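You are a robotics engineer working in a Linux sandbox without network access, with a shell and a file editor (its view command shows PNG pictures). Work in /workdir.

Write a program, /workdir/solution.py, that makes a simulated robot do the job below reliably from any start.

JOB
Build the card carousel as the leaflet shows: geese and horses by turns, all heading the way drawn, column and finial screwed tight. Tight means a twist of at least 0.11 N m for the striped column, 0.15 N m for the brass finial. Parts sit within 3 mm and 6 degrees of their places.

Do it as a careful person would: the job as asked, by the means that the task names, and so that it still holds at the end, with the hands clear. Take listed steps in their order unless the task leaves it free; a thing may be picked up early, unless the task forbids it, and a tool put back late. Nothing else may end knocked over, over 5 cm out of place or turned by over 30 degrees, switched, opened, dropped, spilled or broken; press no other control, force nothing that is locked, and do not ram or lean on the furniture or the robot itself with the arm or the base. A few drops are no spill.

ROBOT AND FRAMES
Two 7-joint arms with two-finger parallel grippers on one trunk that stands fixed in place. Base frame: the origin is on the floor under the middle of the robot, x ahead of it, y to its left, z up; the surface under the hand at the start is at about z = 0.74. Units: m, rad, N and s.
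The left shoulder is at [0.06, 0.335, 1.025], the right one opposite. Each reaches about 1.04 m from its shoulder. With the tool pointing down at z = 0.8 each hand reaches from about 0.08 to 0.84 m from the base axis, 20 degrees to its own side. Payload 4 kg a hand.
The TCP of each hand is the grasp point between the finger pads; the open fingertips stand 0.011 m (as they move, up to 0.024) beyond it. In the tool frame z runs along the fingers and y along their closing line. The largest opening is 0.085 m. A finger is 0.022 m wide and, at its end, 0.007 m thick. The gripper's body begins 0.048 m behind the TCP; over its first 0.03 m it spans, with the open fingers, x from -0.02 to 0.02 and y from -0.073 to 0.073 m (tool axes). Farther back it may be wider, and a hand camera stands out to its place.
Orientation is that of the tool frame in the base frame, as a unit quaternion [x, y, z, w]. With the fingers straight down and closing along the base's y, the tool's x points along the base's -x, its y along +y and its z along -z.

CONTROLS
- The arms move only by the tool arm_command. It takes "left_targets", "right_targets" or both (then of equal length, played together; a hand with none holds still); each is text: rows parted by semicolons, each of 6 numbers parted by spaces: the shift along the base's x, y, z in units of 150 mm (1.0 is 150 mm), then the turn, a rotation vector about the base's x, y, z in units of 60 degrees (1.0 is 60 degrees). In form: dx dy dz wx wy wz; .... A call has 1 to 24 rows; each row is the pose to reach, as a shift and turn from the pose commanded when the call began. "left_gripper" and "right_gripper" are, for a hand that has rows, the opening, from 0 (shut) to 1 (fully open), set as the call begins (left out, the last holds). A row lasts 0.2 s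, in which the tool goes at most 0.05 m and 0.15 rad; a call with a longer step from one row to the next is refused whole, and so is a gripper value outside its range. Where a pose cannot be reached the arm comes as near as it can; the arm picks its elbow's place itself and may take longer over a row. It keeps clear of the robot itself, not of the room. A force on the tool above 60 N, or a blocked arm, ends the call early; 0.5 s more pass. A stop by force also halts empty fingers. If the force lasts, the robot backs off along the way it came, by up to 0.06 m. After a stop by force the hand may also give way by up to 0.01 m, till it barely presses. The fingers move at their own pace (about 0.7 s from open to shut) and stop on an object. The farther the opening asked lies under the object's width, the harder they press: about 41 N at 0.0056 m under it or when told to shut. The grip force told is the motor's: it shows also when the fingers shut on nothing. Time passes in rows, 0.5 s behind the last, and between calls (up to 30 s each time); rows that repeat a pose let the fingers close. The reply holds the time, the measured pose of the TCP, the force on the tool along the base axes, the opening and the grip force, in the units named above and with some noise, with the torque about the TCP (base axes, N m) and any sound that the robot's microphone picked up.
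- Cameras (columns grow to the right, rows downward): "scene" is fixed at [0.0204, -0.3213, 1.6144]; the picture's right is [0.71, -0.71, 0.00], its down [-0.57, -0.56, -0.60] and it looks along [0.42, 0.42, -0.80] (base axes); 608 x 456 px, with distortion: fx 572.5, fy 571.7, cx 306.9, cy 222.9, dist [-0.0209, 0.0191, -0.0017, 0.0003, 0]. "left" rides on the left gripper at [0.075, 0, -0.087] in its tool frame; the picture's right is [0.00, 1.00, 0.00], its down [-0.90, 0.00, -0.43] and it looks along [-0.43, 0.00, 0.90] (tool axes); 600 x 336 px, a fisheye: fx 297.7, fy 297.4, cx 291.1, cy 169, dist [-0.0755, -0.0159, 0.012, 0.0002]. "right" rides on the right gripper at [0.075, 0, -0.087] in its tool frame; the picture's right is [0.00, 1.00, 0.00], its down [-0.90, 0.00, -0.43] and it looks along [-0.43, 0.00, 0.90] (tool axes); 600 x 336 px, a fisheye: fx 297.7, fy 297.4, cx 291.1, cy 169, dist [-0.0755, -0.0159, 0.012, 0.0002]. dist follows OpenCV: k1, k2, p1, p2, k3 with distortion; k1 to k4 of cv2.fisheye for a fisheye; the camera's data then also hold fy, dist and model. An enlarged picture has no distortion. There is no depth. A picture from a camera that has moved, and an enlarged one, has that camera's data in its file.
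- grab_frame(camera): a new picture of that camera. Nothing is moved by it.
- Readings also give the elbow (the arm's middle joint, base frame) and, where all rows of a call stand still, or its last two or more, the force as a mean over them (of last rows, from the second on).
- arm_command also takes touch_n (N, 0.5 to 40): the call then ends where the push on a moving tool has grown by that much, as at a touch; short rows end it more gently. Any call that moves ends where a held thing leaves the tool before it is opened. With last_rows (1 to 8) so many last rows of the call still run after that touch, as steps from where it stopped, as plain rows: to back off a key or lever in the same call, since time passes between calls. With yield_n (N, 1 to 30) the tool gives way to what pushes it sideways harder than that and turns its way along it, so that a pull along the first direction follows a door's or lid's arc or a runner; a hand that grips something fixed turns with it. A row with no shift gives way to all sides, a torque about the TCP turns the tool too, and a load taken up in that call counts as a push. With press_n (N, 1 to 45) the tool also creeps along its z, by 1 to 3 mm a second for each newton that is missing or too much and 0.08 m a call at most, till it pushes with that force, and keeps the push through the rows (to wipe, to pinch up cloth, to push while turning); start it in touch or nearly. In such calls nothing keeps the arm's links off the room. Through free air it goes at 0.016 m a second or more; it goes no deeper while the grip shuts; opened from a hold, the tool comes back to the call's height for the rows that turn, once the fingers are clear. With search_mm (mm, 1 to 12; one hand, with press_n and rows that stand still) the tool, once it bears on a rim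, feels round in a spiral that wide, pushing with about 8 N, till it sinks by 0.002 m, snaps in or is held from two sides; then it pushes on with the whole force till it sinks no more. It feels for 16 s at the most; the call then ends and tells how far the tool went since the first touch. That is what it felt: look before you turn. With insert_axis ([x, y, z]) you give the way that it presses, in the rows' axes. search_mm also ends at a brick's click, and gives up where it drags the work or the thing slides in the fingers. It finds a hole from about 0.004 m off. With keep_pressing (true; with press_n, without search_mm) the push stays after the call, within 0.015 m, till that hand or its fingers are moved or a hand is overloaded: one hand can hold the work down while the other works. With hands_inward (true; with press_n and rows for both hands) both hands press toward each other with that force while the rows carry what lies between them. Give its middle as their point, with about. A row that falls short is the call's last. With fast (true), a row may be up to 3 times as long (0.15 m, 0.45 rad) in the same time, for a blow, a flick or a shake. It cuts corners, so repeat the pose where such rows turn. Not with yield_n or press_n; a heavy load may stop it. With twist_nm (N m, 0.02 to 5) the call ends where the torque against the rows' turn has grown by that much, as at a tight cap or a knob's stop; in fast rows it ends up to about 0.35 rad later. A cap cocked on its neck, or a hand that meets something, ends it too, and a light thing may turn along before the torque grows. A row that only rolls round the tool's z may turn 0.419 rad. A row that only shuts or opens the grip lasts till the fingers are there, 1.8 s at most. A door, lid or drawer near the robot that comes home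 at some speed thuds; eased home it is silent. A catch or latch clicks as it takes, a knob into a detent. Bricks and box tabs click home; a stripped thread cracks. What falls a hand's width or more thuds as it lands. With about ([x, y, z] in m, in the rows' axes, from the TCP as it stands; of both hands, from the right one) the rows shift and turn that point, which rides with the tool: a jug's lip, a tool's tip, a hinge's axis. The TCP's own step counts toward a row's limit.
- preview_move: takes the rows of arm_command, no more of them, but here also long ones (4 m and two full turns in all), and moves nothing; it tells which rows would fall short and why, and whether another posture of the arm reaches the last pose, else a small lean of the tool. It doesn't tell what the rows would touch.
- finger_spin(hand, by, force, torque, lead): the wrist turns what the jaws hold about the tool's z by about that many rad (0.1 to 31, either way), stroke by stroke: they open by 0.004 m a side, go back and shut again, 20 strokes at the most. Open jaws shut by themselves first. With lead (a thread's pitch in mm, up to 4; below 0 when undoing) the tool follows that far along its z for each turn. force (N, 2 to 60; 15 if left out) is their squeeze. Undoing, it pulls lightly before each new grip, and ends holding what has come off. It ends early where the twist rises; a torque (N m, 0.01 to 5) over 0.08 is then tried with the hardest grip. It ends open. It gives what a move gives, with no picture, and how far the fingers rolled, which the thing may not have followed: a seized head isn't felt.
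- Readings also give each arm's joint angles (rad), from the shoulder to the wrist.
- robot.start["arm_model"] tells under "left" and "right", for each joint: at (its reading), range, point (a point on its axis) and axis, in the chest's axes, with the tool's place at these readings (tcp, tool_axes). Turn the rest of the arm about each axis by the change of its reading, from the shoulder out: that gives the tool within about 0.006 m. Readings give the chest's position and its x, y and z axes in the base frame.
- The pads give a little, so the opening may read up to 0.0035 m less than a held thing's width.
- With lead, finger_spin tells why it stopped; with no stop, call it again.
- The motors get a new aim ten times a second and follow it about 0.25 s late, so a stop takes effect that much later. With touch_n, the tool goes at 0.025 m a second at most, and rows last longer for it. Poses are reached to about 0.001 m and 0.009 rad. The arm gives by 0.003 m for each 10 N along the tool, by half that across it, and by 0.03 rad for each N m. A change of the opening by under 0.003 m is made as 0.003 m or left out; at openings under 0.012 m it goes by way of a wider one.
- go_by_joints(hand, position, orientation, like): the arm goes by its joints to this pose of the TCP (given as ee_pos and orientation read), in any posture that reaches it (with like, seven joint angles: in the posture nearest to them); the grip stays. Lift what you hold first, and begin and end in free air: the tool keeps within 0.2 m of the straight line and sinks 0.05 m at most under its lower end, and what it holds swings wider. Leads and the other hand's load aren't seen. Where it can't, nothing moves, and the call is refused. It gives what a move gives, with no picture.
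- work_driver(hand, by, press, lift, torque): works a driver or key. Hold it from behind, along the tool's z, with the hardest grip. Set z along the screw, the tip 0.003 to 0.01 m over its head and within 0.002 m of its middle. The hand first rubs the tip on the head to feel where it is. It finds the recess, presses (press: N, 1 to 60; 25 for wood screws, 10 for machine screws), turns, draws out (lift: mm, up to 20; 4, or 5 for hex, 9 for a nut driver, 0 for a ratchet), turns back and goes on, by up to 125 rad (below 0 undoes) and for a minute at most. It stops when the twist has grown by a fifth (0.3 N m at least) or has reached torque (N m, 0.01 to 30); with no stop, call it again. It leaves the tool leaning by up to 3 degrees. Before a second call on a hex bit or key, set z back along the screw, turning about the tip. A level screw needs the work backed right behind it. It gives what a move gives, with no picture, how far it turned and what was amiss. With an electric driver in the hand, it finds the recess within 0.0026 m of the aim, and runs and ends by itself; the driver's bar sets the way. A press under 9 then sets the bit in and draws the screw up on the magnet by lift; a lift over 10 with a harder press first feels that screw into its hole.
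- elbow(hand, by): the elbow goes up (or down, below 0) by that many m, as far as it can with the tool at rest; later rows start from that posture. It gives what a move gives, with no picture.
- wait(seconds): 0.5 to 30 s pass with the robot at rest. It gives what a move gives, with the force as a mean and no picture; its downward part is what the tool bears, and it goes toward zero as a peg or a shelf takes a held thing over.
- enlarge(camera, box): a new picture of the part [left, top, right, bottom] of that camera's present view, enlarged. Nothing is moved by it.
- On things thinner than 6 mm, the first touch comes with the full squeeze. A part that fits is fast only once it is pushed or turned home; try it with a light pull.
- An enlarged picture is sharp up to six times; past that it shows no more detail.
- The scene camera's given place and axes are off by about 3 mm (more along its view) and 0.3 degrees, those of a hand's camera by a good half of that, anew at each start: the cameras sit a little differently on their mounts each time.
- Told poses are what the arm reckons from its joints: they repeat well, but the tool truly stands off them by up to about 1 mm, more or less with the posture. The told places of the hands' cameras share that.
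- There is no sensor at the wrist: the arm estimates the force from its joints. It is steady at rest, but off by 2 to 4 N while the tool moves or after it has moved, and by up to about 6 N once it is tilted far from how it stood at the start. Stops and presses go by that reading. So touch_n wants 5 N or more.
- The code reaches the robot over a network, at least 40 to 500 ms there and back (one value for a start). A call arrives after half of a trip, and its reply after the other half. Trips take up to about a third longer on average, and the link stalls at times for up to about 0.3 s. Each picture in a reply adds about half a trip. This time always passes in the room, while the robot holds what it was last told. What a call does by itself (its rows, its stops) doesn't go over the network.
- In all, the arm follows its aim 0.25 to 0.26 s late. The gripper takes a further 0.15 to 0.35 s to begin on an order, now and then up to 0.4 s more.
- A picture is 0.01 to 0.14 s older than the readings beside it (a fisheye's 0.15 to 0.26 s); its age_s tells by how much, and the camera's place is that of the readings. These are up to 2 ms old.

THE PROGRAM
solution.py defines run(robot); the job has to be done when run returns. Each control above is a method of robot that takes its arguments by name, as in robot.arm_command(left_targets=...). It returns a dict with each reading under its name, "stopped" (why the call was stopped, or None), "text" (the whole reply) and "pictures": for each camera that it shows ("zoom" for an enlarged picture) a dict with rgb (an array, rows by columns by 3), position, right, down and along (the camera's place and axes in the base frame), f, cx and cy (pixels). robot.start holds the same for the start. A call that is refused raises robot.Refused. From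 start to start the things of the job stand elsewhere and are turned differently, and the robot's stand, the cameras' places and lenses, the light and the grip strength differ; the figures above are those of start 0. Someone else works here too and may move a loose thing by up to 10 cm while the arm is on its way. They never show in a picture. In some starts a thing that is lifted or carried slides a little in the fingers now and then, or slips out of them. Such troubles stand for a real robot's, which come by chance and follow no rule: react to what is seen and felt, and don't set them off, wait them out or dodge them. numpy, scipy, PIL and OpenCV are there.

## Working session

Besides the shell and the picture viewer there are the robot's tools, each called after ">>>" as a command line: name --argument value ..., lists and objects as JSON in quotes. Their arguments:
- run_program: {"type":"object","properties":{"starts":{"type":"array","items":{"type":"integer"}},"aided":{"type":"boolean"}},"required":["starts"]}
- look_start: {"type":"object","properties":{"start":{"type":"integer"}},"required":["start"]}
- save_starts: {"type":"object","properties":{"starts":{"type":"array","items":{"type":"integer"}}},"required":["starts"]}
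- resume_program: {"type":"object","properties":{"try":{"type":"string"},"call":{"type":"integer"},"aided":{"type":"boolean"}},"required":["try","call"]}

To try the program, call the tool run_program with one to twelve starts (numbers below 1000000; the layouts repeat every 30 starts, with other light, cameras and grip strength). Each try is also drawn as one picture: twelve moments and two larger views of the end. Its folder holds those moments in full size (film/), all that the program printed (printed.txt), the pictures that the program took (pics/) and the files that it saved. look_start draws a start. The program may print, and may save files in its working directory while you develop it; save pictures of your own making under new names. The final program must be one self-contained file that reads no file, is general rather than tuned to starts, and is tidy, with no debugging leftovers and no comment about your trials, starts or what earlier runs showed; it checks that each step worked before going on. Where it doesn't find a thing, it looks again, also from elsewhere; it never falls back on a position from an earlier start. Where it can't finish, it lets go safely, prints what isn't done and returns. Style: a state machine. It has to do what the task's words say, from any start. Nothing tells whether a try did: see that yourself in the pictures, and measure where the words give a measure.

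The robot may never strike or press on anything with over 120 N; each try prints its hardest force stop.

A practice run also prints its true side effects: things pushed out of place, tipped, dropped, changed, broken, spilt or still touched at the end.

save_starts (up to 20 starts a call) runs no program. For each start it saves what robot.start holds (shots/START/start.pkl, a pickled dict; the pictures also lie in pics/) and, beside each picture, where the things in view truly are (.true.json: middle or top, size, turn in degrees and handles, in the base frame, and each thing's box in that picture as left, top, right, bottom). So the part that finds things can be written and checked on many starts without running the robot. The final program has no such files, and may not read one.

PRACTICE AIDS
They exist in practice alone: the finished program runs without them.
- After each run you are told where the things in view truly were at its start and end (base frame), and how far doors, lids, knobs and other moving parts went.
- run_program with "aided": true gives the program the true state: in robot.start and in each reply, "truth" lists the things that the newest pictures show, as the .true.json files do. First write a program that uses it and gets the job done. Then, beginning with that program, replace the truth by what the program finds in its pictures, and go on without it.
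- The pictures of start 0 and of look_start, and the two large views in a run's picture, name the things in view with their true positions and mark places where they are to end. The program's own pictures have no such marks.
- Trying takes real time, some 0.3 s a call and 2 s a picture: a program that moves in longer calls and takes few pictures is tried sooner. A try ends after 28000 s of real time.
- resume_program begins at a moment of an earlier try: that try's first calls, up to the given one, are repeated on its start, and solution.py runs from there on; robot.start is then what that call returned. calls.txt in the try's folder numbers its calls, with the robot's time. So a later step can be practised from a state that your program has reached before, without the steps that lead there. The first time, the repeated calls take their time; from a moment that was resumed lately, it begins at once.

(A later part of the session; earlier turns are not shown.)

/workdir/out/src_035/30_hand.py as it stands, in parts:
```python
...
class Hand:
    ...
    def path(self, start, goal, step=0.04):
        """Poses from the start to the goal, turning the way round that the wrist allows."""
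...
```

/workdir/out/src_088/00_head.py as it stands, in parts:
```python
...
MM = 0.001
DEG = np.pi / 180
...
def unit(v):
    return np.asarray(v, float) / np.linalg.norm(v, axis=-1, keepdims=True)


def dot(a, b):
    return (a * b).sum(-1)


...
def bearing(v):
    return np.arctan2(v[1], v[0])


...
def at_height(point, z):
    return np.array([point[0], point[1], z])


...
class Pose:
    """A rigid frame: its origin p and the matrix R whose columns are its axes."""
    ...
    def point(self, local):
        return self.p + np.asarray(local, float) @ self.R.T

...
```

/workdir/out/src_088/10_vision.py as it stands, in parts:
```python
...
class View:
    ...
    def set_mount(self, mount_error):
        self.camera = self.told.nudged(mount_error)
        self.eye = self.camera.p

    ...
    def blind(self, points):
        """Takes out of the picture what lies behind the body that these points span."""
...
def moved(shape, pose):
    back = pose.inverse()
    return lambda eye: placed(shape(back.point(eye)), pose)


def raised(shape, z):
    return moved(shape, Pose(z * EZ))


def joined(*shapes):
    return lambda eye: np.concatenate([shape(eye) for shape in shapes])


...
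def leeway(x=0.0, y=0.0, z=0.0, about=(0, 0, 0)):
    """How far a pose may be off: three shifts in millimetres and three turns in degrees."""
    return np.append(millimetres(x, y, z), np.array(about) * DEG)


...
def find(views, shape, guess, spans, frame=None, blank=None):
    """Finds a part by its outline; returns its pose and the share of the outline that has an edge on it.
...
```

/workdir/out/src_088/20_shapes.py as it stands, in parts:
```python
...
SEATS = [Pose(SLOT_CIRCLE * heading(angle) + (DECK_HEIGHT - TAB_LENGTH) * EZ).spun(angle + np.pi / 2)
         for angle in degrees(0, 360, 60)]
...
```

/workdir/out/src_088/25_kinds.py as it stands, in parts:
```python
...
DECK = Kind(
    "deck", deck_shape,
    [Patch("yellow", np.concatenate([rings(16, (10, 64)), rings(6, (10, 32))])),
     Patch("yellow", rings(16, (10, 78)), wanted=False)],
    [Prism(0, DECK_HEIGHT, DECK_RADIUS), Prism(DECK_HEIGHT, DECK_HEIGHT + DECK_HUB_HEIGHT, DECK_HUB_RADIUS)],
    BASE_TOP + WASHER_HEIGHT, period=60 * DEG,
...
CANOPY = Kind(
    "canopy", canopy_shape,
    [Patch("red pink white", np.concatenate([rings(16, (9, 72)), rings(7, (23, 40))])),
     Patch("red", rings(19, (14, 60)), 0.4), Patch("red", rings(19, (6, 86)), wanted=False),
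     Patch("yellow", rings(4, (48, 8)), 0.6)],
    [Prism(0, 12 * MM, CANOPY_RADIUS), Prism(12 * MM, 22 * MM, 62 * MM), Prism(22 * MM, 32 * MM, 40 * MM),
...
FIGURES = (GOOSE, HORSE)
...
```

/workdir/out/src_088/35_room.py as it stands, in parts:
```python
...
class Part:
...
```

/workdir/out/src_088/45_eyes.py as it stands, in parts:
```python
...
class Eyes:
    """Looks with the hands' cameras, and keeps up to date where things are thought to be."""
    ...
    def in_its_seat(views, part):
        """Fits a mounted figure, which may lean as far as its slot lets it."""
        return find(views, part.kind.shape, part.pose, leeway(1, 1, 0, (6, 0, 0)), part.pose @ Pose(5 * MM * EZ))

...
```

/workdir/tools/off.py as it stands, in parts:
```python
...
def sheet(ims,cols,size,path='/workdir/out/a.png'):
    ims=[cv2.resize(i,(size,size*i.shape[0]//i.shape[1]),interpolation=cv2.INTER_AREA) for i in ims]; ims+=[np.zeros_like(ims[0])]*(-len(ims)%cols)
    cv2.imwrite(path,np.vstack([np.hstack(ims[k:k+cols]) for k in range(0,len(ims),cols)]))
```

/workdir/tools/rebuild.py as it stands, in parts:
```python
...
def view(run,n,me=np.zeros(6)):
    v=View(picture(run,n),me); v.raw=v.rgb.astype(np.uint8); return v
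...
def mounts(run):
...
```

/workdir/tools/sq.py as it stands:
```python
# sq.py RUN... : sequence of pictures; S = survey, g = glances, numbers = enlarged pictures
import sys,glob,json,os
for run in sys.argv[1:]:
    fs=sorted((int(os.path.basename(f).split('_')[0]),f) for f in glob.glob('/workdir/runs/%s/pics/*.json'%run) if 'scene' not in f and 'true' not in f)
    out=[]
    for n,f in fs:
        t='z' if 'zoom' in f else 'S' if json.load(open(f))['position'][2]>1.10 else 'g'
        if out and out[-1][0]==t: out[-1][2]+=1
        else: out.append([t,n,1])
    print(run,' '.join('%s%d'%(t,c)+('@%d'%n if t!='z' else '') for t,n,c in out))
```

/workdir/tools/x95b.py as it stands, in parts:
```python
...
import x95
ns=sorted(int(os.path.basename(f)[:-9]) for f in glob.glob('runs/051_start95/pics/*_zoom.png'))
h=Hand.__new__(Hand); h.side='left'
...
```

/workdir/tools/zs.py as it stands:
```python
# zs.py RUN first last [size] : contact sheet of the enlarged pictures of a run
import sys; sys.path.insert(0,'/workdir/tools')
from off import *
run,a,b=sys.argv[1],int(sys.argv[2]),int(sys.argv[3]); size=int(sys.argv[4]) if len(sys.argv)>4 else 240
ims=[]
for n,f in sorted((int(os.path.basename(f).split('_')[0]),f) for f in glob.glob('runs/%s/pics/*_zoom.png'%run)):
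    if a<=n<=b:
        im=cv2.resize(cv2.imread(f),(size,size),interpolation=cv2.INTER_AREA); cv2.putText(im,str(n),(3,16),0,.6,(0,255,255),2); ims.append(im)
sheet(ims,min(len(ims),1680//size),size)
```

View /workdir/out/a.png

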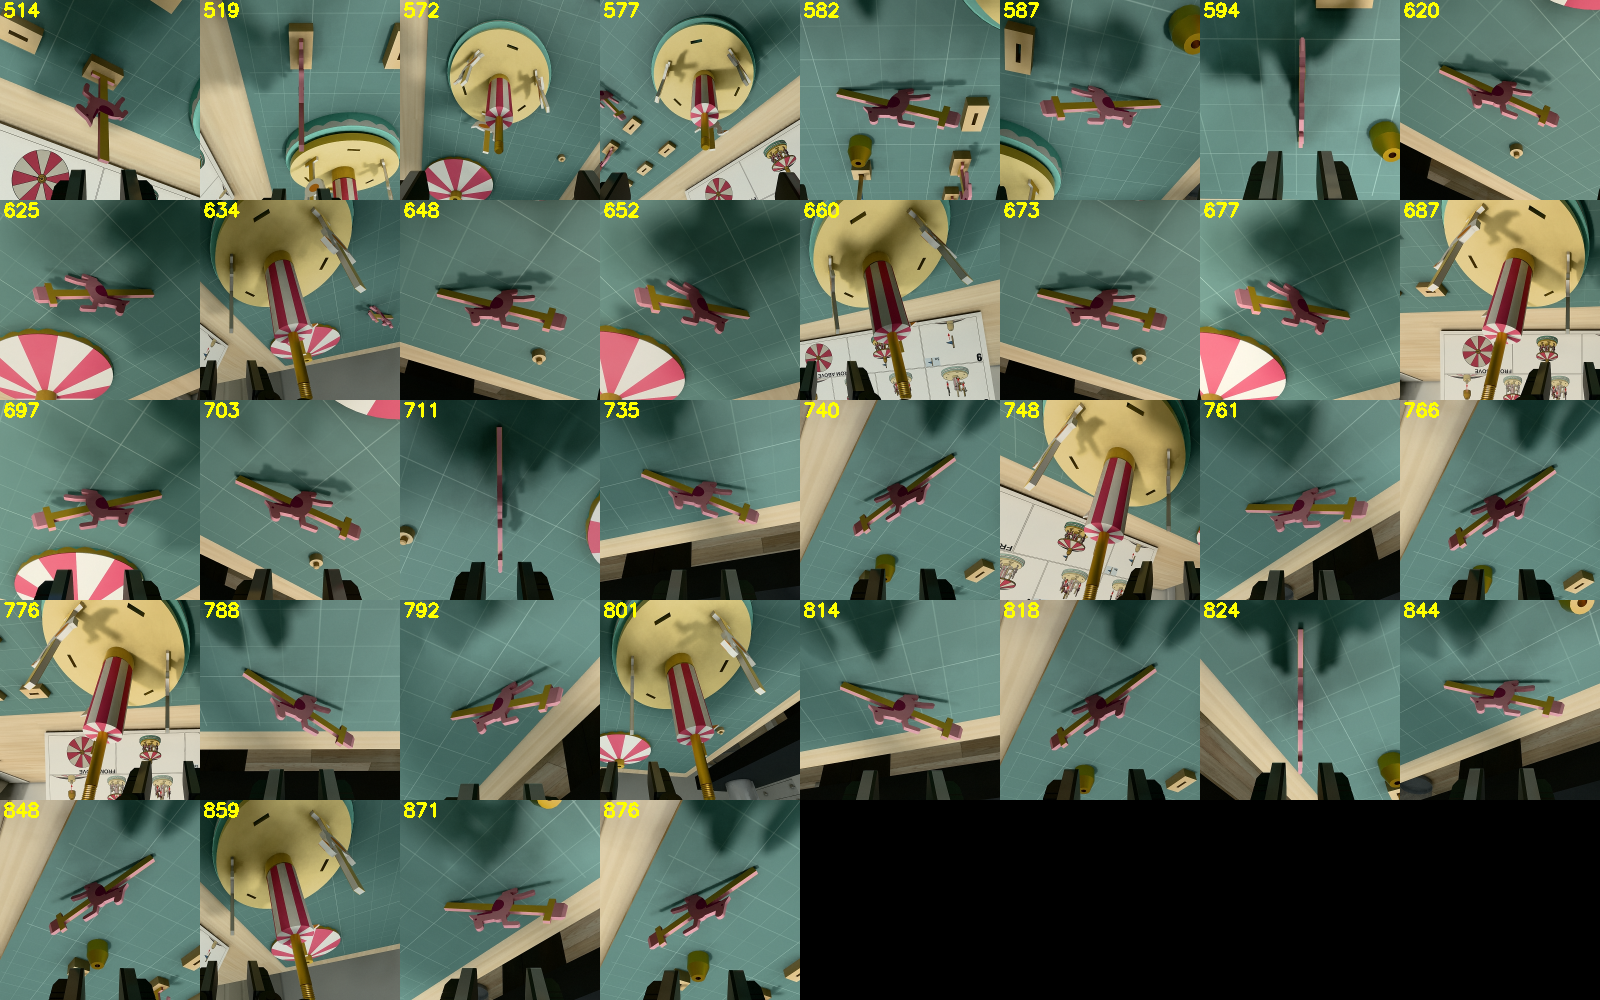

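```bash
cd /workdir; cat src/45_eyes.py
```

```text
# ---------------------------------------------------------------- looking

SURVEY_STATIONS = [(0.42, 0.17, 0), (0.42, 0.17, -25), (0.58, 0.17, -30), (0.50, 0.36, -25)]  # x, |y|, tilt
TRACED, GLIMPSED, SEEN, FIGURE_SEEN, WELL_SEEN = 0.25, 0.33, 0.45, 0.58, 0.7  # shares of an outline that lie on edges
ASLANT = 5.5 * DEG  # the lean from which a part does not sit in its place


class Eyes:
    """Looks with the hands' cameras, and keeps up to date where things are thought to be."""

    def __init__(self, planner):
        self.planner, self.pilot, self.hands, self.room = planner, planner.pilot, planner.hands, planner.room
        self.surveys = 0
        self.views = []  # of the last survey, each with the hand that took it

    def free_hands(self):
        return [hand for hand in self.hands if not self.room.load_of(hand)]

    def overlook(self):
        """Takes whole pictures of the table with the free hands, each time from other places."""
        free, middle = self.free_hands(), self.room.mat.p[1] if self.room.mat else 0.0
        elsewhere = middle * EY + 0.04 * min(self.surveys, 1) * heading(2.4 * self.surveys)
        self.surveys, self.views = self.surveys + 1, []
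        for hand in free:
            sides = (hand.sense,) if len(free) == 2 else (hand.sense, 0.1 * hand.sense)
            for x, y, tilt in [(x, side * y, tilt) for side in sides for x, y, tilt in SURVEY_STATIONS]:
                choice = self.planner.station(hand, elsewhere + [x, y, 1.12], tilt * DEG)
                if choice:
                    self.pilot.travel(hand, choice[1])
                    if hand.width < FULL_OPENING - 3 * MM:
                        hand.grip(FULL_OPENING)
                    self.views.append((hand, hand.glance()))

    def read_views(self, sought):
        if not self.views:
            raise Trouble("no hand gets a view of the table")
        casts = {hand: colour_cast([view for other, view in self.views if other is hand]) for hand in dict(self.views)}
        for hand, view in self.views:
            view.set_mount(hand.mount_error)
        self.room.read(Survey([view for _, view in self.views], [casts[hand] for hand, _ in self.views]), sought)

    def calibrate(self, hand):
        """Looks at the base from all sides, to learn how the camera sits on this hand."""
        base, views, poses = self.room.parts[0], [], []
        top = base.pose.point(BASE_HEIGHT * EZ)
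        around = bearing(top - SHOULDER[hand.side]) + hand.sense * degrees(40, 321, 56)
        for yaw, tilts in zip(around, 3 * [(0, -15), (25, 12, 0)]):
            choice = self.planner.viewpoint([hand], top, 0.05, yaws=yaw + degrees(-20, 21, 10), tilts=tilts)
            if choice:
                self.pilot.travel(hand, choice[2])
                views.append(hand.look(top, BASE_RADIUS + 12 * MM))
                pose, support = find(views[-1:], base_shape, base.pose, leeway(9, 9, 7, (0.6, 0.6, 0)))
                if support < SEEN:
                    raise Trouble("the base is not where it was seen")
                poses.append(pose)
        if len(views) < 3:
            raise Trouble(f"the {hand.side} hand cannot look at the base from enough sides")
        self.room.move_carousel(Pose(at_height(hand.calibrate(views, base_shape, poses, MAT_Z).p, 0)))

    def from_two_sides(self, part, size):
        """Enlarged pictures of all within this size about a part's middle; a mounted one's carousel is measured too."""
        hands, views = self.free_hands(), []
        while len(views) < 2:
            choice = self.planner.viewpoint(hands, part.middle, size, part, views and views[0])
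            if not choice:
                raise Trouble(f"no hand can look at the {part.kind.name}")
            _, hand, pose = choice
            self.pilot.travel(hand, pose)
            if part.mounted and not views:
                self.locate_carousel(hand)
            hands = [hand]
            views.append(hand.look(part.middle, size + (8 if part.mounted else 20) * MM))
        return views

    @staticmethod
    def fit_best(views, kind, guesses, pose, support):
        """Tries to better a fit from one guess after another, until the part is well seen."""
        for guess, spans in guesses:
            if support < WELL_SEEN:
                found = find(views, kind.shape, guess, spans, guess @ Pose(kind.middle))
                pose, support = found if found[1] > support else (pose, support)
        return pose, support

    @staticmethod
    def fit_freely(views, kind, pose, support):
        """From the best fit of a part as it ought to stand, the same or a clearly better one in any attitude."""
        spans = leeway(4, 4, 5, (8, 8, 6 if kind.period else 0))
        while True:
            free, free_support = find(views, kind.shape, pose, spans, pose @ Pose(kind.middle))
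            if free_support < support + 0.08:
                return pose, support
            pose, support = free, free_support

    def examine(self, part):
        """Measures a loose part that has been spotted; returns whether it is there."""
        kind, views = part.kind, self.from_two_sides(part, part.kind.size)
        pose, support = part.pose, 0.0
        for guesses in (kind.guesses, kind.guesses, kind.second_guesses):
            pose, support = self.fit_best(views, kind, guesses(pose), pose, support)
        pose, support = self.fit_freely(views, kind, pose, support)
        if pose.toppled and kind is FLAG:
            pose = max(pose, pose.turned(np.pi * pose.R[:, 0], pose.point(PENNANT[1])),
                       key=lambda way_round: fit(views, long_end_shape, way_round, leeway(1, 1), way_round)[1])
        elif pose.toppled and not kind.period:
            pose = kind.unrolled(pose)
        rivals = [fit(views, other.shape, pose, leeway(1, 1, 1), pose)[1] for other in FIGURES
                  if kind in FIGURES and other is not kind]
        is_another = any(np.linalg.norm(pose.point(kind.middle) - other.middle) < 8 * MM
                         for other in self.room.mounted(*FIGURES))
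        if is_another or self.room.in_the_air(part, pose) or support < (max(FIGURE_SEEN, *rivals) if rivals else SEEN):
            return False
        part.pose = pose
        self.room.fit_leaflet_behind(part)
        self.room.fit_holder_under(part)
        return True

    def inspect(self, part):
        """Where a mounted part truly is; None if it is not seen near its seat."""
        kind, views = part.kind, self.from_two_sides(part, part.kind.size)
        lean = 6 if kind.foot else 0
        spans = leeway(2, 2, 0, (lean, lean if kind is FLAG else 0, 6 if kind.period else 0))
        pose, support = find(views, kind.shape, part.pose, spans, part.pose @ Pose(5 * MM * EZ))
        pose, support = self.fit_freely(views, kind, pose, support)
        return pose if support > GLIMPSED else None

    @staticmethod
    def in_its_seat(views, part):
        """Fits a mounted figure, which may lean as far as its slot lets it."""
        return find(views, part.kind.shape, part.pose, leeway(1, 1, 0, (6, 0, 0)), part.pose @ Pose(5 * MM * EZ))

    def count_seats(self):
        """Measures how a deck with figures on it is turned.

        Slots and poles tell that up to whole seats; that it has turned on by whole seats takes clear evidence.
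        """
        def evidence(shift):
            return sum(seen[kind][(k + shift) % len(SEATS)] for k, kind in riders.items()) + 0.3 * (shift == 0)

        room, riders = self.room, self.room.riders()
        views = self.from_two_sides(Part(COLUMN, room.mounted(COLUMN)[0].pose), BASE_RADIUS)
        deck, _ = find(views, disc_shape, room.carousel.shifted(DECK.seat * EZ), leeway(9, 9))
        deck, _ = find(views, any_seats_shape, deck, leeway(0, 0, 0, (0, 0, 31)))
        seen = {kind: [self.in_its_seat(views, Part(kind, deck @ seat))[1] for seat in SEATS] for kind in FIGURES}
        room.move_carousel(deck.shifted(-DECK.seat * EZ).spun(max(range(len(SEATS)), key=evidence) * DECK.period))

    def doubtful_figures(self):
        """The mounted figures that are not plainly seen to stand upright."""
        views = self.from_two_sides(self.room.mounted(COLUMN)[0], BASE_RADIUS + 10 * MM)
        fits = {part: self.in_its_seat(views, part) for part in self.room.mounted(*FIGURES)}
        return [part for part, (pose, support) in fits.items() if support < 0.4 or pose.lean > UPRIGHT]

    def missing_figures(self):
        """The figures that are not seen to stand in their seats from any side, below the canopy."""
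        room, views, figures = self.room, [], self.room.mounted(*FIGURES)
        middle, canopy = at_height(room.carousel.p, figures[0].middle[2]), room.mounted(CANOPY)[0]
        for yaw in np.array([50, 90, 130, -50, -90, -130]) * DEG:
            choice = self.planner.viewpoint(self.hands, middle, BASE_RADIUS, yaws=yaw + degrees(-20, 21, 10),
                                            tilts=(45, 35))
            if choice:
                self.pilot.travel(*choice[1:])
                views.append(choice[1].look(middle, BASE_RADIUS + 10 * MM))
                views[-1].blind(canopy.pose.point(CANOPY.surface))
        if not views:
            raise Trouble("no hand can look under the canopy")
        riders = joined(*[moved(part.kind.shape, room.carousel.inverse() @ part.pose) for part in figures])
        room.move_carousel(find(views, riders, room.carousel, leeway(3, 3, 0, (0, 0, 60)))[0])
        return [part for part in figures if not any(self.is_seen_seated(view, part) for view in views)]

    def is_seen_seated(self, view, part):
        pose, support = self.in_its_seat([view], part)
        return support > SEEN and pose.lean < ASLANT

    def last_look(self, hand, part):
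        """Measures once more where a part is, from right above it.

        Of a flat part that is seen edge on, only the place and heading of its plane are measured.
        """
        kind, view = part.kind, hand.look(part.middle, part.kind.size + 12 * MM)
        edge_on = kind.foot and abs(dot(hand.pose.R[:, 1], part.pose.R[:, 1])) > 0.7
        spans = leeway(0 if edge_on else 5, 5, 0, (0, 0, 4 if kind.period or part.lying else 0))
        pose, support = find([view], kind.shape, part.pose, spans, level_frame(part.middle, hand.pose))
        if support < GLIMPSED:
            raise Trouble(f"the {kind.name} is not where it was seen")
        part.pose = pose

    def look_past_load(self, hand, point, radius):
        view, load = hand.look(point, radius), self.room.load_of(hand)
        if load:
            view.blind(load.pose(view.tool).point(load.part.kind.surface))
        return view

    def locate_carousel(self, hand):
        """Measures where the carousel stands and how its deck is turned."""
        widest = self.room.widest()
        disc = self.room.carousel.shifted(widest.seat * EZ)
        view = self.look_past_load(hand, disc.point(10 * MM * EZ), CANOPY_RADIUS + 15 * MM)
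        spans = leeway(9, 9, 0, (0, 0, 29 if widest is DECK else 0))
        pose, support = find([view], self.room.carousel_shape(), disc, spans)
        if support < TRACED:
            raise Trouble("the carousel is not where it was seen")
        self.room.move_carousel(pose.shifted(-widest.seat * EZ))

    def sight(self, mouth):
        """Looks past the load at the carousel; mouth is where the load must go in, in the carousel's frame."""
        room, load = self.room, self.room.load
        tool = room.carousel @ mouth @ load.grip.tool
        choice = self.planner.sighting(tool.R, at_height(room.carousel.p, mouth.p[2]))
        if not choice:
            raise Trouble(f"the carousel cannot be seen past the {load.part.kind.name}")
        self.pilot.travel(load.hand, choice[1])
        self.locate_carousel(load.hand)
        if load.part.kind not in FIGURES:
            if not self.measure_mouth(self.look_past_load(load.hand, room.carousel.point(mouth.p), 20 * MM), mouth, 3):
                raise Trouble(f"the place for the {load.part.kind.name} is not seen")

    def measure_mouth(self, view, mouth, span):
        """Corrects the carousel's place by the shaft's tip, hole or slot that the load must meet, if that is seen."""
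        due = self.room.carousel @ mouth
        pose, support = find([view], self.room.load.part.kind.socket, due, leeway(span, span))
        if support > 0.5:
            self.room.move_carousel(self.room.carousel.shifted(pose.p - due.p))
        return support > 0.5

    def measure_foot(self, mouth):
        """Measures the foot of a slim load and the mouth below it, from one place.

        A foot that has slid down looks like one that is off towards the camera. The flag is thick enough
        for its apparent width to tell which it is; with a figure seen edge on, only a touch tells.
        """
        load = self.room.load
        kind, view = load.part.kind, load.hand.look(load.pose().p - 8 * MM * EZ, 25 * MM)
        self.measure_mouth(view, mouth, 1.6)
        if not load.slim:
            self.measure_load()
            return
        held = load.pose(view.tool)
        frame, lowered = level_frame(held.p, view.tool), held.shifted(-11 * MM * EZ)
        found = find([view], kind.foot, held, leeway(12, 2.5), frame, kind.beyond_foot)
        if kind is FLAG and (found[1] < WELL_SEEN or level_distance(found[0].p, held.p) > 2.5 * MM):
            slid = find([view], kind.foot, lowered, leeway(2, 2.5, 11), frame, kind.beyond_foot)
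            found = slid if slid[1] > found[1] else found
            for _ in range(3):
                found = fit([view], kind.foot, found[0], leeway(10, 2, 10), frame)
        self.note_load(view, *found)

    def measure_load(self):
        """Measures how the load sits in the fingers."""
        load, kind = self.room.load, self.room.load.part.kind
        view = load.hand.look(load.pose().point(kind.middle), kind.size + 10 * MM)
        pads = view.tool @ Pose(10 * MM * EZ)
        askew = 4 if kind.foot else 0.6
        found = find([view], kind.shape, load.pose(view.tool), leeway(4, 0.8, 2, (askew, 3, askew - 0.6)), pads)
        if found[1] < WELL_SEEN:
            slid = find([view], kind.shape, load.pose(view.tool), leeway(8, 0.8, 10, (askew, 15, askew - 0.6)), pads)
            found = slid if slid[1] > found[1] + 0.08 else found
        self.note_load(view, *found)

    def note_load(self, view, pose, support):
        if support < GLIMPSED:
            raise Trouble(f"the {self.room.load.part.kind.name} is not seen in the fingers")
        self.room.load.place_at(pose, view.tool)
```

```bash
cd /workdir && python tools/sq.py 088_start160 | tail -c 700;  ls runs/088_start160/pics/*_zoom.png | sed 's/.*\///; s/_zoom.png//' | sort -n | tail -70 | tr '\n' ' '
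```

```text
088_start160 S10@0 z18 g7@136 z9 g5@202 z7 g3@252 z6 g3@292 z9 g7@394 z8 g3@454 z12 g3@527 z6 S8@577 z5 g3@645 z12 g3@761 z2 S8@787 z8 g3@865 z5 g3@908 z12 g3@980 z8 g3@1033 z29 S2@1181 g1@1185 z6 S8@1232 z3 g3@1288 z4 g3@1323 z6 g3@1362 z17 g3@1502 z9
1055 1060 1066 1067 1073 1080 1090 1091 1096 1103 1104 1111 1118 1129 1130 1137 1141 1142 1147 1154 1159 1165 1175 1176 1180 1193 1194 1199 1205 1209 1215 1268 1272 1278 1300 1304 1312 1322 1334 1339 1347 1357 1358 1361 1374 1408 1412 1416 1423 1429 1433 1439 1466 1467 1472 1476 1480 1486 1497 1498 1501 1514 1515 1520 1524 1528 1532 1540 1547 1551 
```

```bash
cd /workdir && python - <<'E'
import sys; sys.path.insert(0,'tools')
from off import *
ns=[1322,1334,1339,1408,1412,1416,1423,1429,1433,1520,1524,1528,1532,1540,1547,1551]
ims=[]
for n in ns:
    im=cv2.resize(cv2.imread('runs/088_start160/pics/%d_zoom.png'%n),(400,400),interpolation=cv2.INTER_AREA); cv2.putText(im,str(n),(3,16),0,.6,(0,255,255),2); ims.append(im)
sheet(ims,4,400)
E
```

```text
(no output)
```

View /workdir/out/a.png

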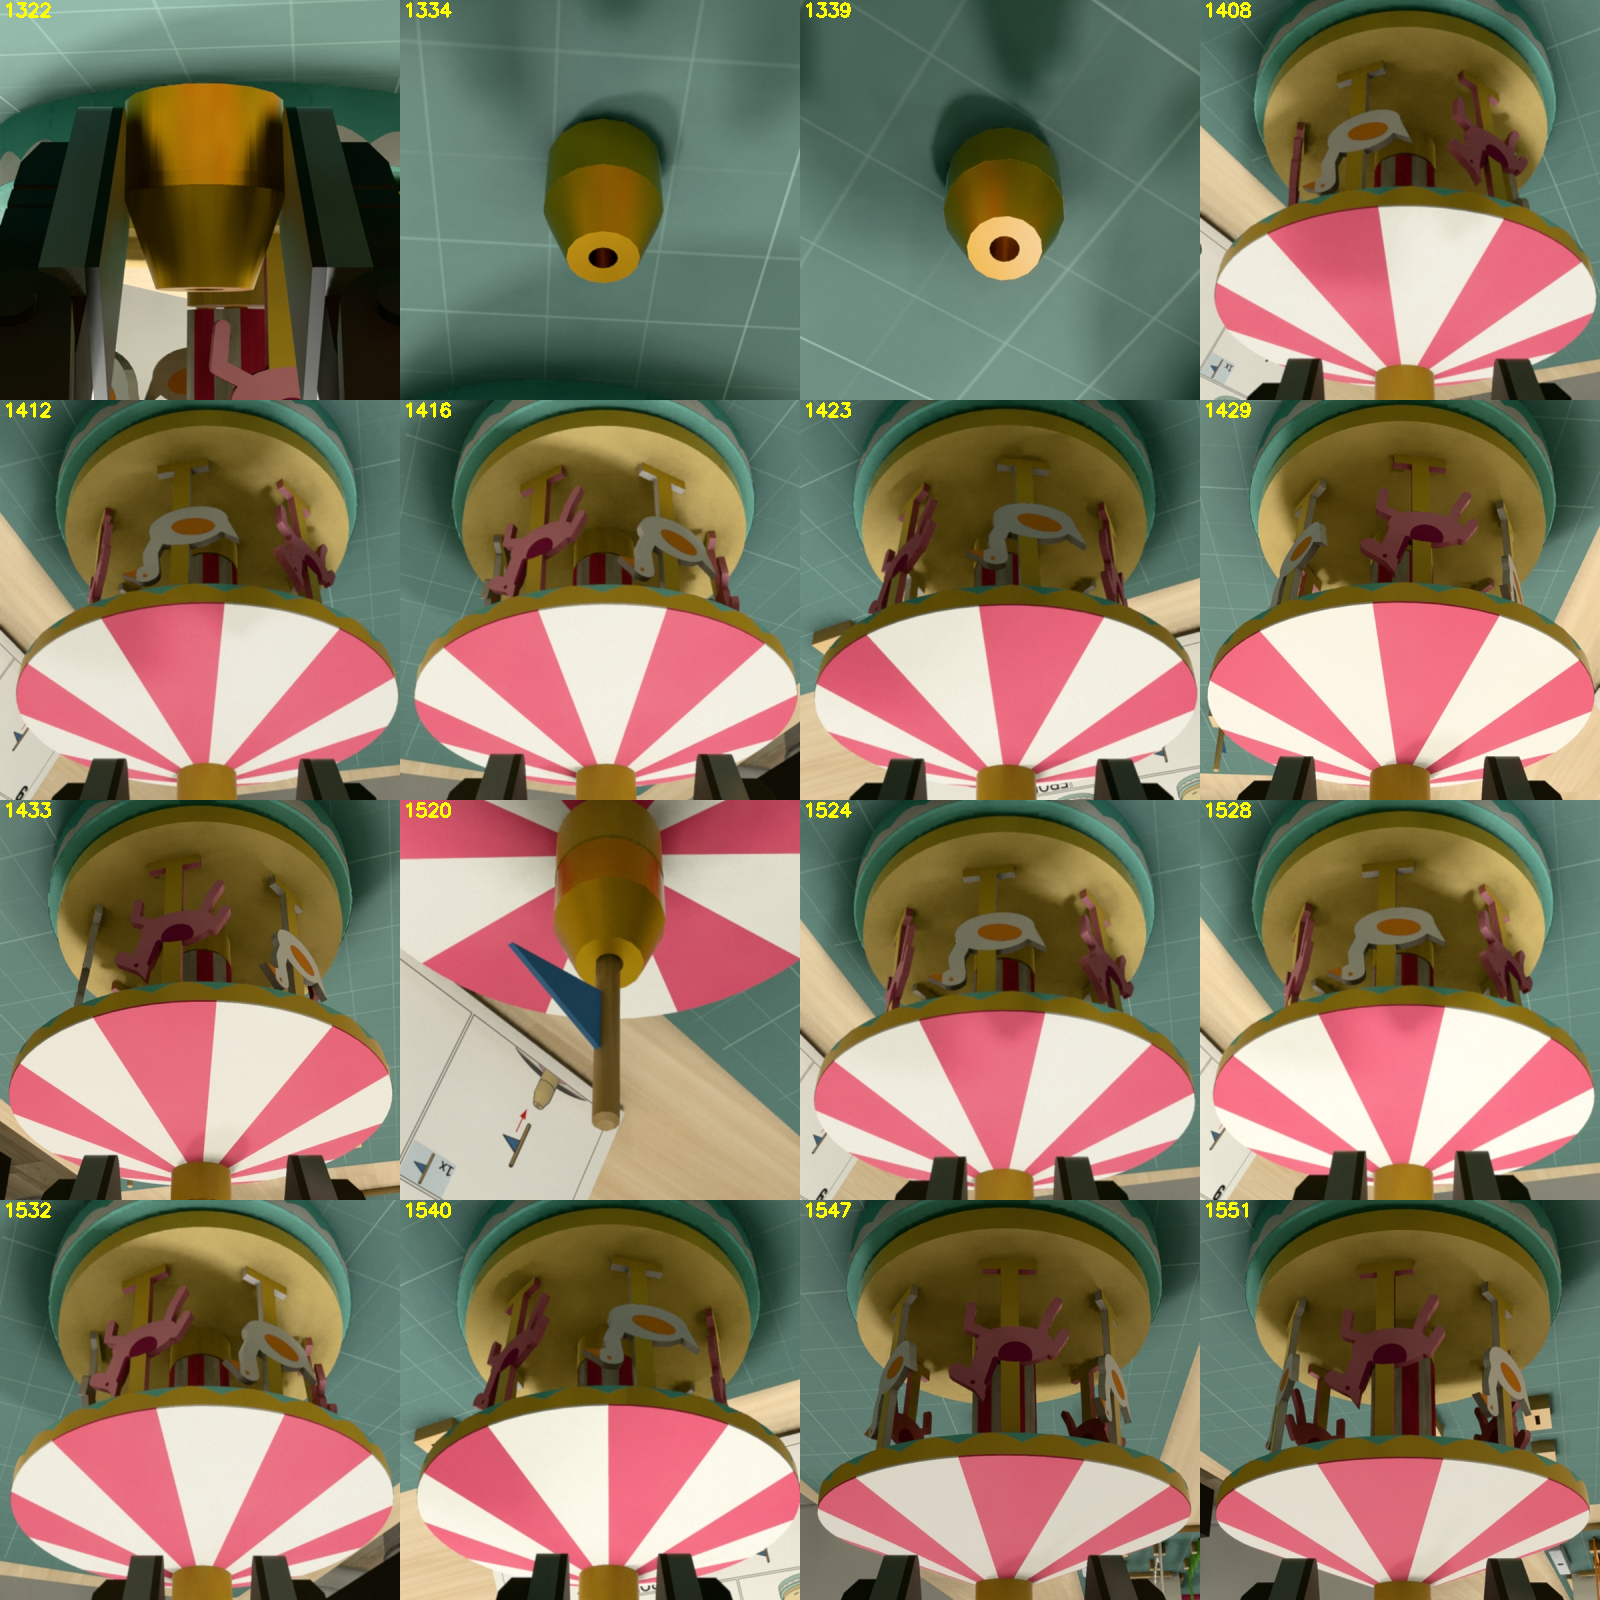

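```bash
cd /workdir && cat tools/leans.py; cat tools/off.py | head -18; cat tools/offjob.py; grep -n "UPRIGHT" src/*.py | head -3; ls runs/*/tilts.txt
```

```text
import glob,re,sys,ast
for f in sorted(sum((glob.glob('/workdir/runs/%s*/log.txt'%a) for a in sys.argv[1:]),[])):
    out=[]; L=open(f).read().split('\n')
    for a,b in zip(L,L[1:]):
        m=re.search(r'== (FIND|FINISH) (\w+) (\d+)',a)
        if m and int(m[3])>=9 and ' truth ' in b:
            T=ast.literal_eval(b.split(' truth ')[1]); out.append('%s:%s'%(m[3],''.join(str(min(9,int(t[2]))) for t in T if t[0]!='dec')))
    print(f.split('/')[3],' '.join(out))
# offline helpers without hooks
import sys,glob,pickle,time,os; sys.path.insert(0,'/workdir/tools'); os.chdir('/workdir')
import lib
from lib import *
np.set_printoptions(precision=1,suppress=True,linewidth=200)
KINDS={k.name:k for k in [BASE]+STEPS}
def thaw(v):
    v.raw=cv2.imdecode(v.raw,1); v.rgb=v.raw.astype(np.float32)
    v.rgb[np.unpackbits(v.nan)[:v.rgb[...,0].size].reshape(v.rgb.shape[:2])>0]=np.nan; return v
def unpack(path):
    v,f,p=pickle.load(open(path,'rb'))[:3]; return ([thaw(x) for x in v] if isinstance(v,list) else thaw(v)),f,p
def overlay(v,shape,*poses):
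    im=np.nan_to_num(getattr(v,'raw',v.rgb)).astype(float); im[np.isnan(v.rgb[...,0])]*=[.6,.6,1.5]
    im=(255*(im.clip(0,255)/255)**.75).astype(np.uint8)[...,::-1].copy()
    for pose,c in zip(poses,[(255,0,255),(0,255,255),(255,255,0)]):
        for u in v.project(seen_outline(shape,pose,v)[:,0]): cv2.circle(im,tuple(int(x) for x in np.round(u*8).clip(-1e5,1e5)),10,c,-1,cv2.LINE_AA,3)
    return im
def sheet(ims,cols,size,path='/workdir/out/a.png'):
# loads a saved state for offline planning (previews stubbed)
import sys,os; sys.path.insert(0,'/workdir/tools'); os.chdir('/workdir')
from dry import *
KINDS={k.name:k for k in [BASE]+STEPS}
np.set_printoptions(precision=1,suppress=True,linewidth=200)
class U(pickle.Unpickler):
    def persistent_load(s,i): return KINDS[i[1]] if i[0]=='kind' else Robot(0)
def job_of(path):
    j=U(open('runs/'+path,'rb')).load(); j.link.readings=Robot(0).start
    for h in j.hands: put(h,h.rest)
    return j
src/00_head.py:57:UPRIGHT = 2 * DEG  # the greatest lean of a figure that is left as it is
src/45_eyes.py:152:        return [part for part, (pose, support) in fits.items() if support < 0.4 or pose.lean > UPRIGHT]
src/50_job.py:136:        if kind.foot and UPRIGHT < part.pose.lean < 10 * DEG:
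runs/082_start118/tilts.txt
runs/082_start119/tilts.txt
runs/082_start123/tilts.txt
runs/082_start124/tilts.txt
runs/083_start118/tilts.txt
runs/083_start119/tilts.txt
runs/083_start124/tilts.txt
runs/083_start126/tilts.txt
runs/084_start119/tilts.txt
runs/085_start119/tilts.txt
runs/086_start119/tilts.txt
runs/087_start119/tilts.txt
```

```bash
cd /workdir && cat tools/seats.py | head -30; sed -n '/^class View/,/def blind/p' src/10_vision.py; sed -n '/def calibrate/,$p' src/30_hand.py; sed -n '/def grip/,/def holds/p' src/30_hand.py;  sed -n '/def roll/,/^$/p' src/30_hand.py
```

```text
# seats.py RUN side n1,n2 ... : support of goose and horse in each seat
import sys; sys.path.insert(0,'/workdir/tools')
from rebuild import *
def matrix(run,ns,centre):
    m=mounts(run); best=None
    for side in ('left','right'):
        vs=[view(run,n,m[side]) for n in ns]
        shape=joined(raised(disc_shape,0),raised(column_shape,COLUMN.seat-DECK.seat))
        p,s=find(vs,shape,Pose(at_height(centre,DECK.seat)),leeway(12,12))
        if not best or s>best[0]: best=(s,p,vs,side)
    s,p,vs,side=best
    shape=joined(*[moved(joined(lower_pole_shape,slot_shape),seat) for seat in SEATS])
    p,s2=find(vs,shape,p,leeway(0,0,0,(0,0,31)))
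    t=time.time()
    F=[[Eyes.in_its_seat(vs,Part(k,p@seat)) for seat in SEATS] for k in FIGURES]
    print(ns,side,'%.2f %.2f yaw %.0f'%(s,s2,p.yaw/DEG),'%.1fs'%(time.time()-t))
    for k,f in zip(FIGURES,F): print('  ',k.name,' '.join('%.2f(%.1f)'%(s,q.lean/DEG) for q,s in f))
if __name__=='__main__':
    run=sys.argv[1]; c=mounts(run)['base'].p
    for a in sys.argv[2:]: matrix(run,[int(n) for n in a.split(',')],c)
class View:
    """A picture of a hand's camera, whole (a fisheye) or enlarged, with the poses of camera and tool."""

    def __init__(self, picture, mount_error):
        self.rgb = picture["rgb"].astype(np.float32)
        axes = np.array([picture["right"], picture["down"], picture["along"]]).T
        self.told = Pose(picture["position"], Rotation.from_matrix(axes).as_matrix())
        self.tool = self.told @ CAMERA.inverse()
        self.f = picture["f"]
        self.middle = np.array([picture["cx"], picture["cy"]])
        self.fisheye = picture["dist"] if picture.get("model") == "fisheye" else None
        self.set_mount(mount_error)

    def set_mount(self, mount_error):
        self.camera = self.told.nudged(mount_error)
        self.eye = self.camera.p

    def project(self, points):
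        local = (np.asarray(points) - self.eye) @ self.camera.R
        if self.fisheye is not None:
            return self.f * through_fisheye(local, self.fisheye) + self.middle
        return self.f * local[..., :2] / np.maximum(local[..., 2:], 1e-3) + self.middle

    def pixels_per_metre(self, point):
        return self.f / max((point - self.eye) @ self.camera.R[:, 2], 1e-3)

    def sample(self, pixels, image=None):
        """The values at these pixels; NaN outside the picture."""
        image = self.rgb if image is None else image
        flat = np.asarray(pixels, np.float32).reshape(-1, 2)
        padded = np.pad(flat, ((0, -len(flat) % 1024), (0, 0))).reshape(-1, 1024, 2)
        values = cv2.remap(image, padded, None, cv2.INTER_LINEAR, borderValue=(np.nan,) * 4)
        return values.reshape((-1,) + image.shape[2:])[:len(flat)].reshape(np.shape(pixels)[:-1] + image.shape[2:])

    def colours(self, points):
        return self.sample(self.project(points))

    def blind(self, points):
    def calibrate(self, views, shape, poses, height):
        """Finds how the camera truly sits on its mount, from views of a round part that stands at this height.

        poses are that part's poses as fitted in each view; returns its true pose.
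        """
        edges = [Edges(v, seen_outline(shape, p, v), 3) for v, p in zip(views, poses)]
        start = Pose(at_height(np.mean([p.p for p in poses], 0), height))
        spread = np.array([2 * MM] * 3 + [0.12 * DEG] * 3 + [10 * MM, 10 * MM, 0.1 * MM, 0.03 * DEG, 0.03 * DEG, 0])

        def misfits(values):
            pose = start.nudged(values[6:] * spread[6:])
            for view in views:
                view.set_mount(values[:6] * spread[:6])
            return np.concatenate([e.misfit(v, seen_outline(shape, pose, v)) for v, e in zip(views, edges)])

        values = least_squares(lambda x: np.append(np.arctan(misfits(x) / 3), x), np.zeros(12)).x
        if np.percentile(np.abs(misfits(values)), 85) > 2.5:
            raise Trouble(f"the {self.side} camera's views of the base do not agree")
        self.mount_error = values[:6] * spread[:6]
        return start.nudged(values[6:] * spread[6:])
    def grip(self, opening):
        self.send([np.zeros(6)], **{f"{self.side}_gripper": float(np.clip(opening / FULL_OPENING, 0, 1))})

    def holds(self, grip):
    def roll(self, angle, step, **options):
        """Turns the tool about the upright; returns why it was stopped, if it was."""
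        angles = np.linspace(0, angle, int(abs(angle) / step) + 2)
        return self.send([np.append(np.zeros(5), a) for a in (*angles, angle)], **options)
```

```bash
cd /workdir && cat tools/rebuild.py; cat > tools/tilt.py <<'E'
# tilt.py RUN n1,n2,.. ... : signed lean (outward +) of each figure in these pictures
import sys; sys.path.insert(0,'/workdir/tools')
from rebuild import *
import json
def leans(run,ns,m,covered):
    c=m['base'].p if len(sys.argv[1].split(':'))==1 else np.array([*map(float,sys.argv[1].split(':')[1:]),0])
    vs=[]
    shape=joined(raised(disc_shape,0))
    for n in ns:
        v=view(run,n,m['left']); v.set_mount(m['left' if v.eye[1]>c[1] else 'right'])
        if covered: v.blind(Pose(at_height(c,CANOPY.seat)).point(CANOPY.surface))
        vs.append(v)
    riders=joined(*[moved(FIGURES[k%2].shape,seat) for k,seat in enumerate(SEATS)])
    p,s=find(vs,shape,Pose(at_height(c,DECK.seat)),leeway(8,8))
    p,s2=find(vs,riders,p,leeway(0,0,0,(0,0,61)))
    out=[]
    for k,seat in enumerate(SEATS):
        q,t=Eyes.in_its_seat(vs,Part(FIGURES[k%2],p@seat)); r=unit(at_height((p@seat).p-p.p,0))
        out.append((round(bearing(r)/DEG),'%s %+.1f(%.2f)'%(FIGURES[k%2].name[0],dot(q.R[:,2],r)/DEG,t)))
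    print(ns[0],p.p[:2]/MM,'%.2f %.2f'%(s,s2),sorted(out))
run=sys.argv[1].split(':')[0]; m=mounts(run)
for a in sys.argv[2:]:
    ns=[int(n) for n in a.split(',')]; leans(run,ns,m,len(ns)>2)
E
python tools/tilt.py 088_start160 1194,1199 1408,1412,1416,1423,1429,1433 1524,1528,1532,1540,1547,1551; python tools/zs.py 088_start160 1154 1312 200
```

```text
# views and calibration of a self-contained run, from its pictures
import sys; sys.path.insert(0,'/workdir/tools')
from off import *
import json
def picture(run,n):
    f=glob.glob('runs/%s/pics/%03d_*.json'%(run,n))[0]; d=json.load(open(f)); d['rgb']=cv2.imread(f[:-4]+'png')[...,::-1].copy(); return d
def view(run,n,me=np.zeros(6)):
    v=View(picture(run,n),me); v.raw=v.rgb.astype(np.uint8); return v
def numbers(run,what='zoom'): return sorted(int(os.path.basename(f).split('_')[0]) for f in glob.glob('runs/%s/pics/*_%s.png'%(run,what)))
def mounts(run):
    path='out/mounts_%s.pkl'%run
    if os.path.exists(path): return pickle.load(open(path,'rb'))
    z=numbers(run)[:12]; res={}
    for side,ns in (('left',z[:6]),('right',z[6:])):
        vs=[view(run,n) for n in ns]; v=vs[0]; d=v.camera.R@np.append((np.array(v.rgb.shape[1::-1])/2-v.middle)/v.f,1)
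        g=Pose(at_height(v.eye+d*(BASE_TOP-v.eye[2])/d[2],MAT_Z)); g=find(vs[:1],base_shape,g,leeway(25,25))[0]
        ps=[find([v],base_shape,g,leeway(9,9,7,(.6,.6,0))) for v in vs]
        h=Hand.__new__(Hand); h.side=side; res['base']=h.calibrate(vs,base_shape,[p for p,s in ps],MAT_Z); res[side]=h.mount_error
    pickle.dump(res,open(path,'wb')); return res
def job_at(run,done,survey_numbers,sought=True,left_at=None):
    "a job with so many steps done, which has read these whole pictures (figures' seats are guessed)"
    import dry
    j=Job(dry.Robot(0)); m=mounts(run); j.calibrated=True; room=j.room
    for h in j.hands: h.mount_error=m[h.side]; h.lens=picture(run,0) if 0 else dict(json.load(open('runs/%s/pics/000_%s.json'%(run,h.side))),rgb=np.zeros((336,600,3),np.uint8)); dry.put(h,h.rest)
    def read(ns,part):
        j.eyes.views=[(j.hands[bool(glob.glob('runs/%s/pics/%03d_right.png'%(run,n)))],view(run,n)) for n in ns]; j.eyes.read_views(part)
    read(numbers(run,'left')[1:5]+numbers(run,'right')[1:5],None)
    for part in room.parts[1:done+1]:
        room.add_to_carousel(part,room.seats(part.kind)[0][1]); part.checked=True
        if part.kind.twist: part.tight=True; part.turned=part.kind.home
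    j.reviewed=done>9; j.part=room.parts[done+1] if sought else None; room.left_at=left_at
    read(survey_numbers,j.part); j.eyes.views=[]; j.eyes.surveys=2
    return j
def save(j,path):
    class P(pickle.Pickler):
        def persistent_id(s,o):
            if isinstance(o,Kind): return ('kind',o.name)
            if o is j.link.robot: return ('robot',0)
    rd=j.link.readings; j.link.readings=None; P(open(path,'wb')).dump(j); j.link.readings=rd
1194 [563.9 -81. ] 0.15 0.12 [(-170, 'h +1.8(0.20)'), (-110, 'g +6.8(0.10)'), (-50, 'h -5.3(0.03)'), (10, 'g +6.0(0.07)'), (70, 'h +6.5(0.16)'), (130, 'g +5.4(0.14)')]
1408 [563.2 -79.4] 0.75 0.34 [(-158, 'h +4.2(0.50)'), (-98, 'g -0.0(0.54)'), (-38, 'h +0.3(0.32)'), (22, 'g -0.0(0.39)'), (82, 'h -0.0(0.39)'), (142, 'g +4.3(0.52)')]
1524 [563.3 -79.9] 0.69 0.41 [(-162, 'h +4.1(0.59)'), (-102, 'g -0.0(0.56)'), (-42, 'h +0.3(0.52)'), (18, 'g +0.0(0.46)'), (78, 'h +0.3(0.39)'), (138, 'g +4.2(0.52)')]
```

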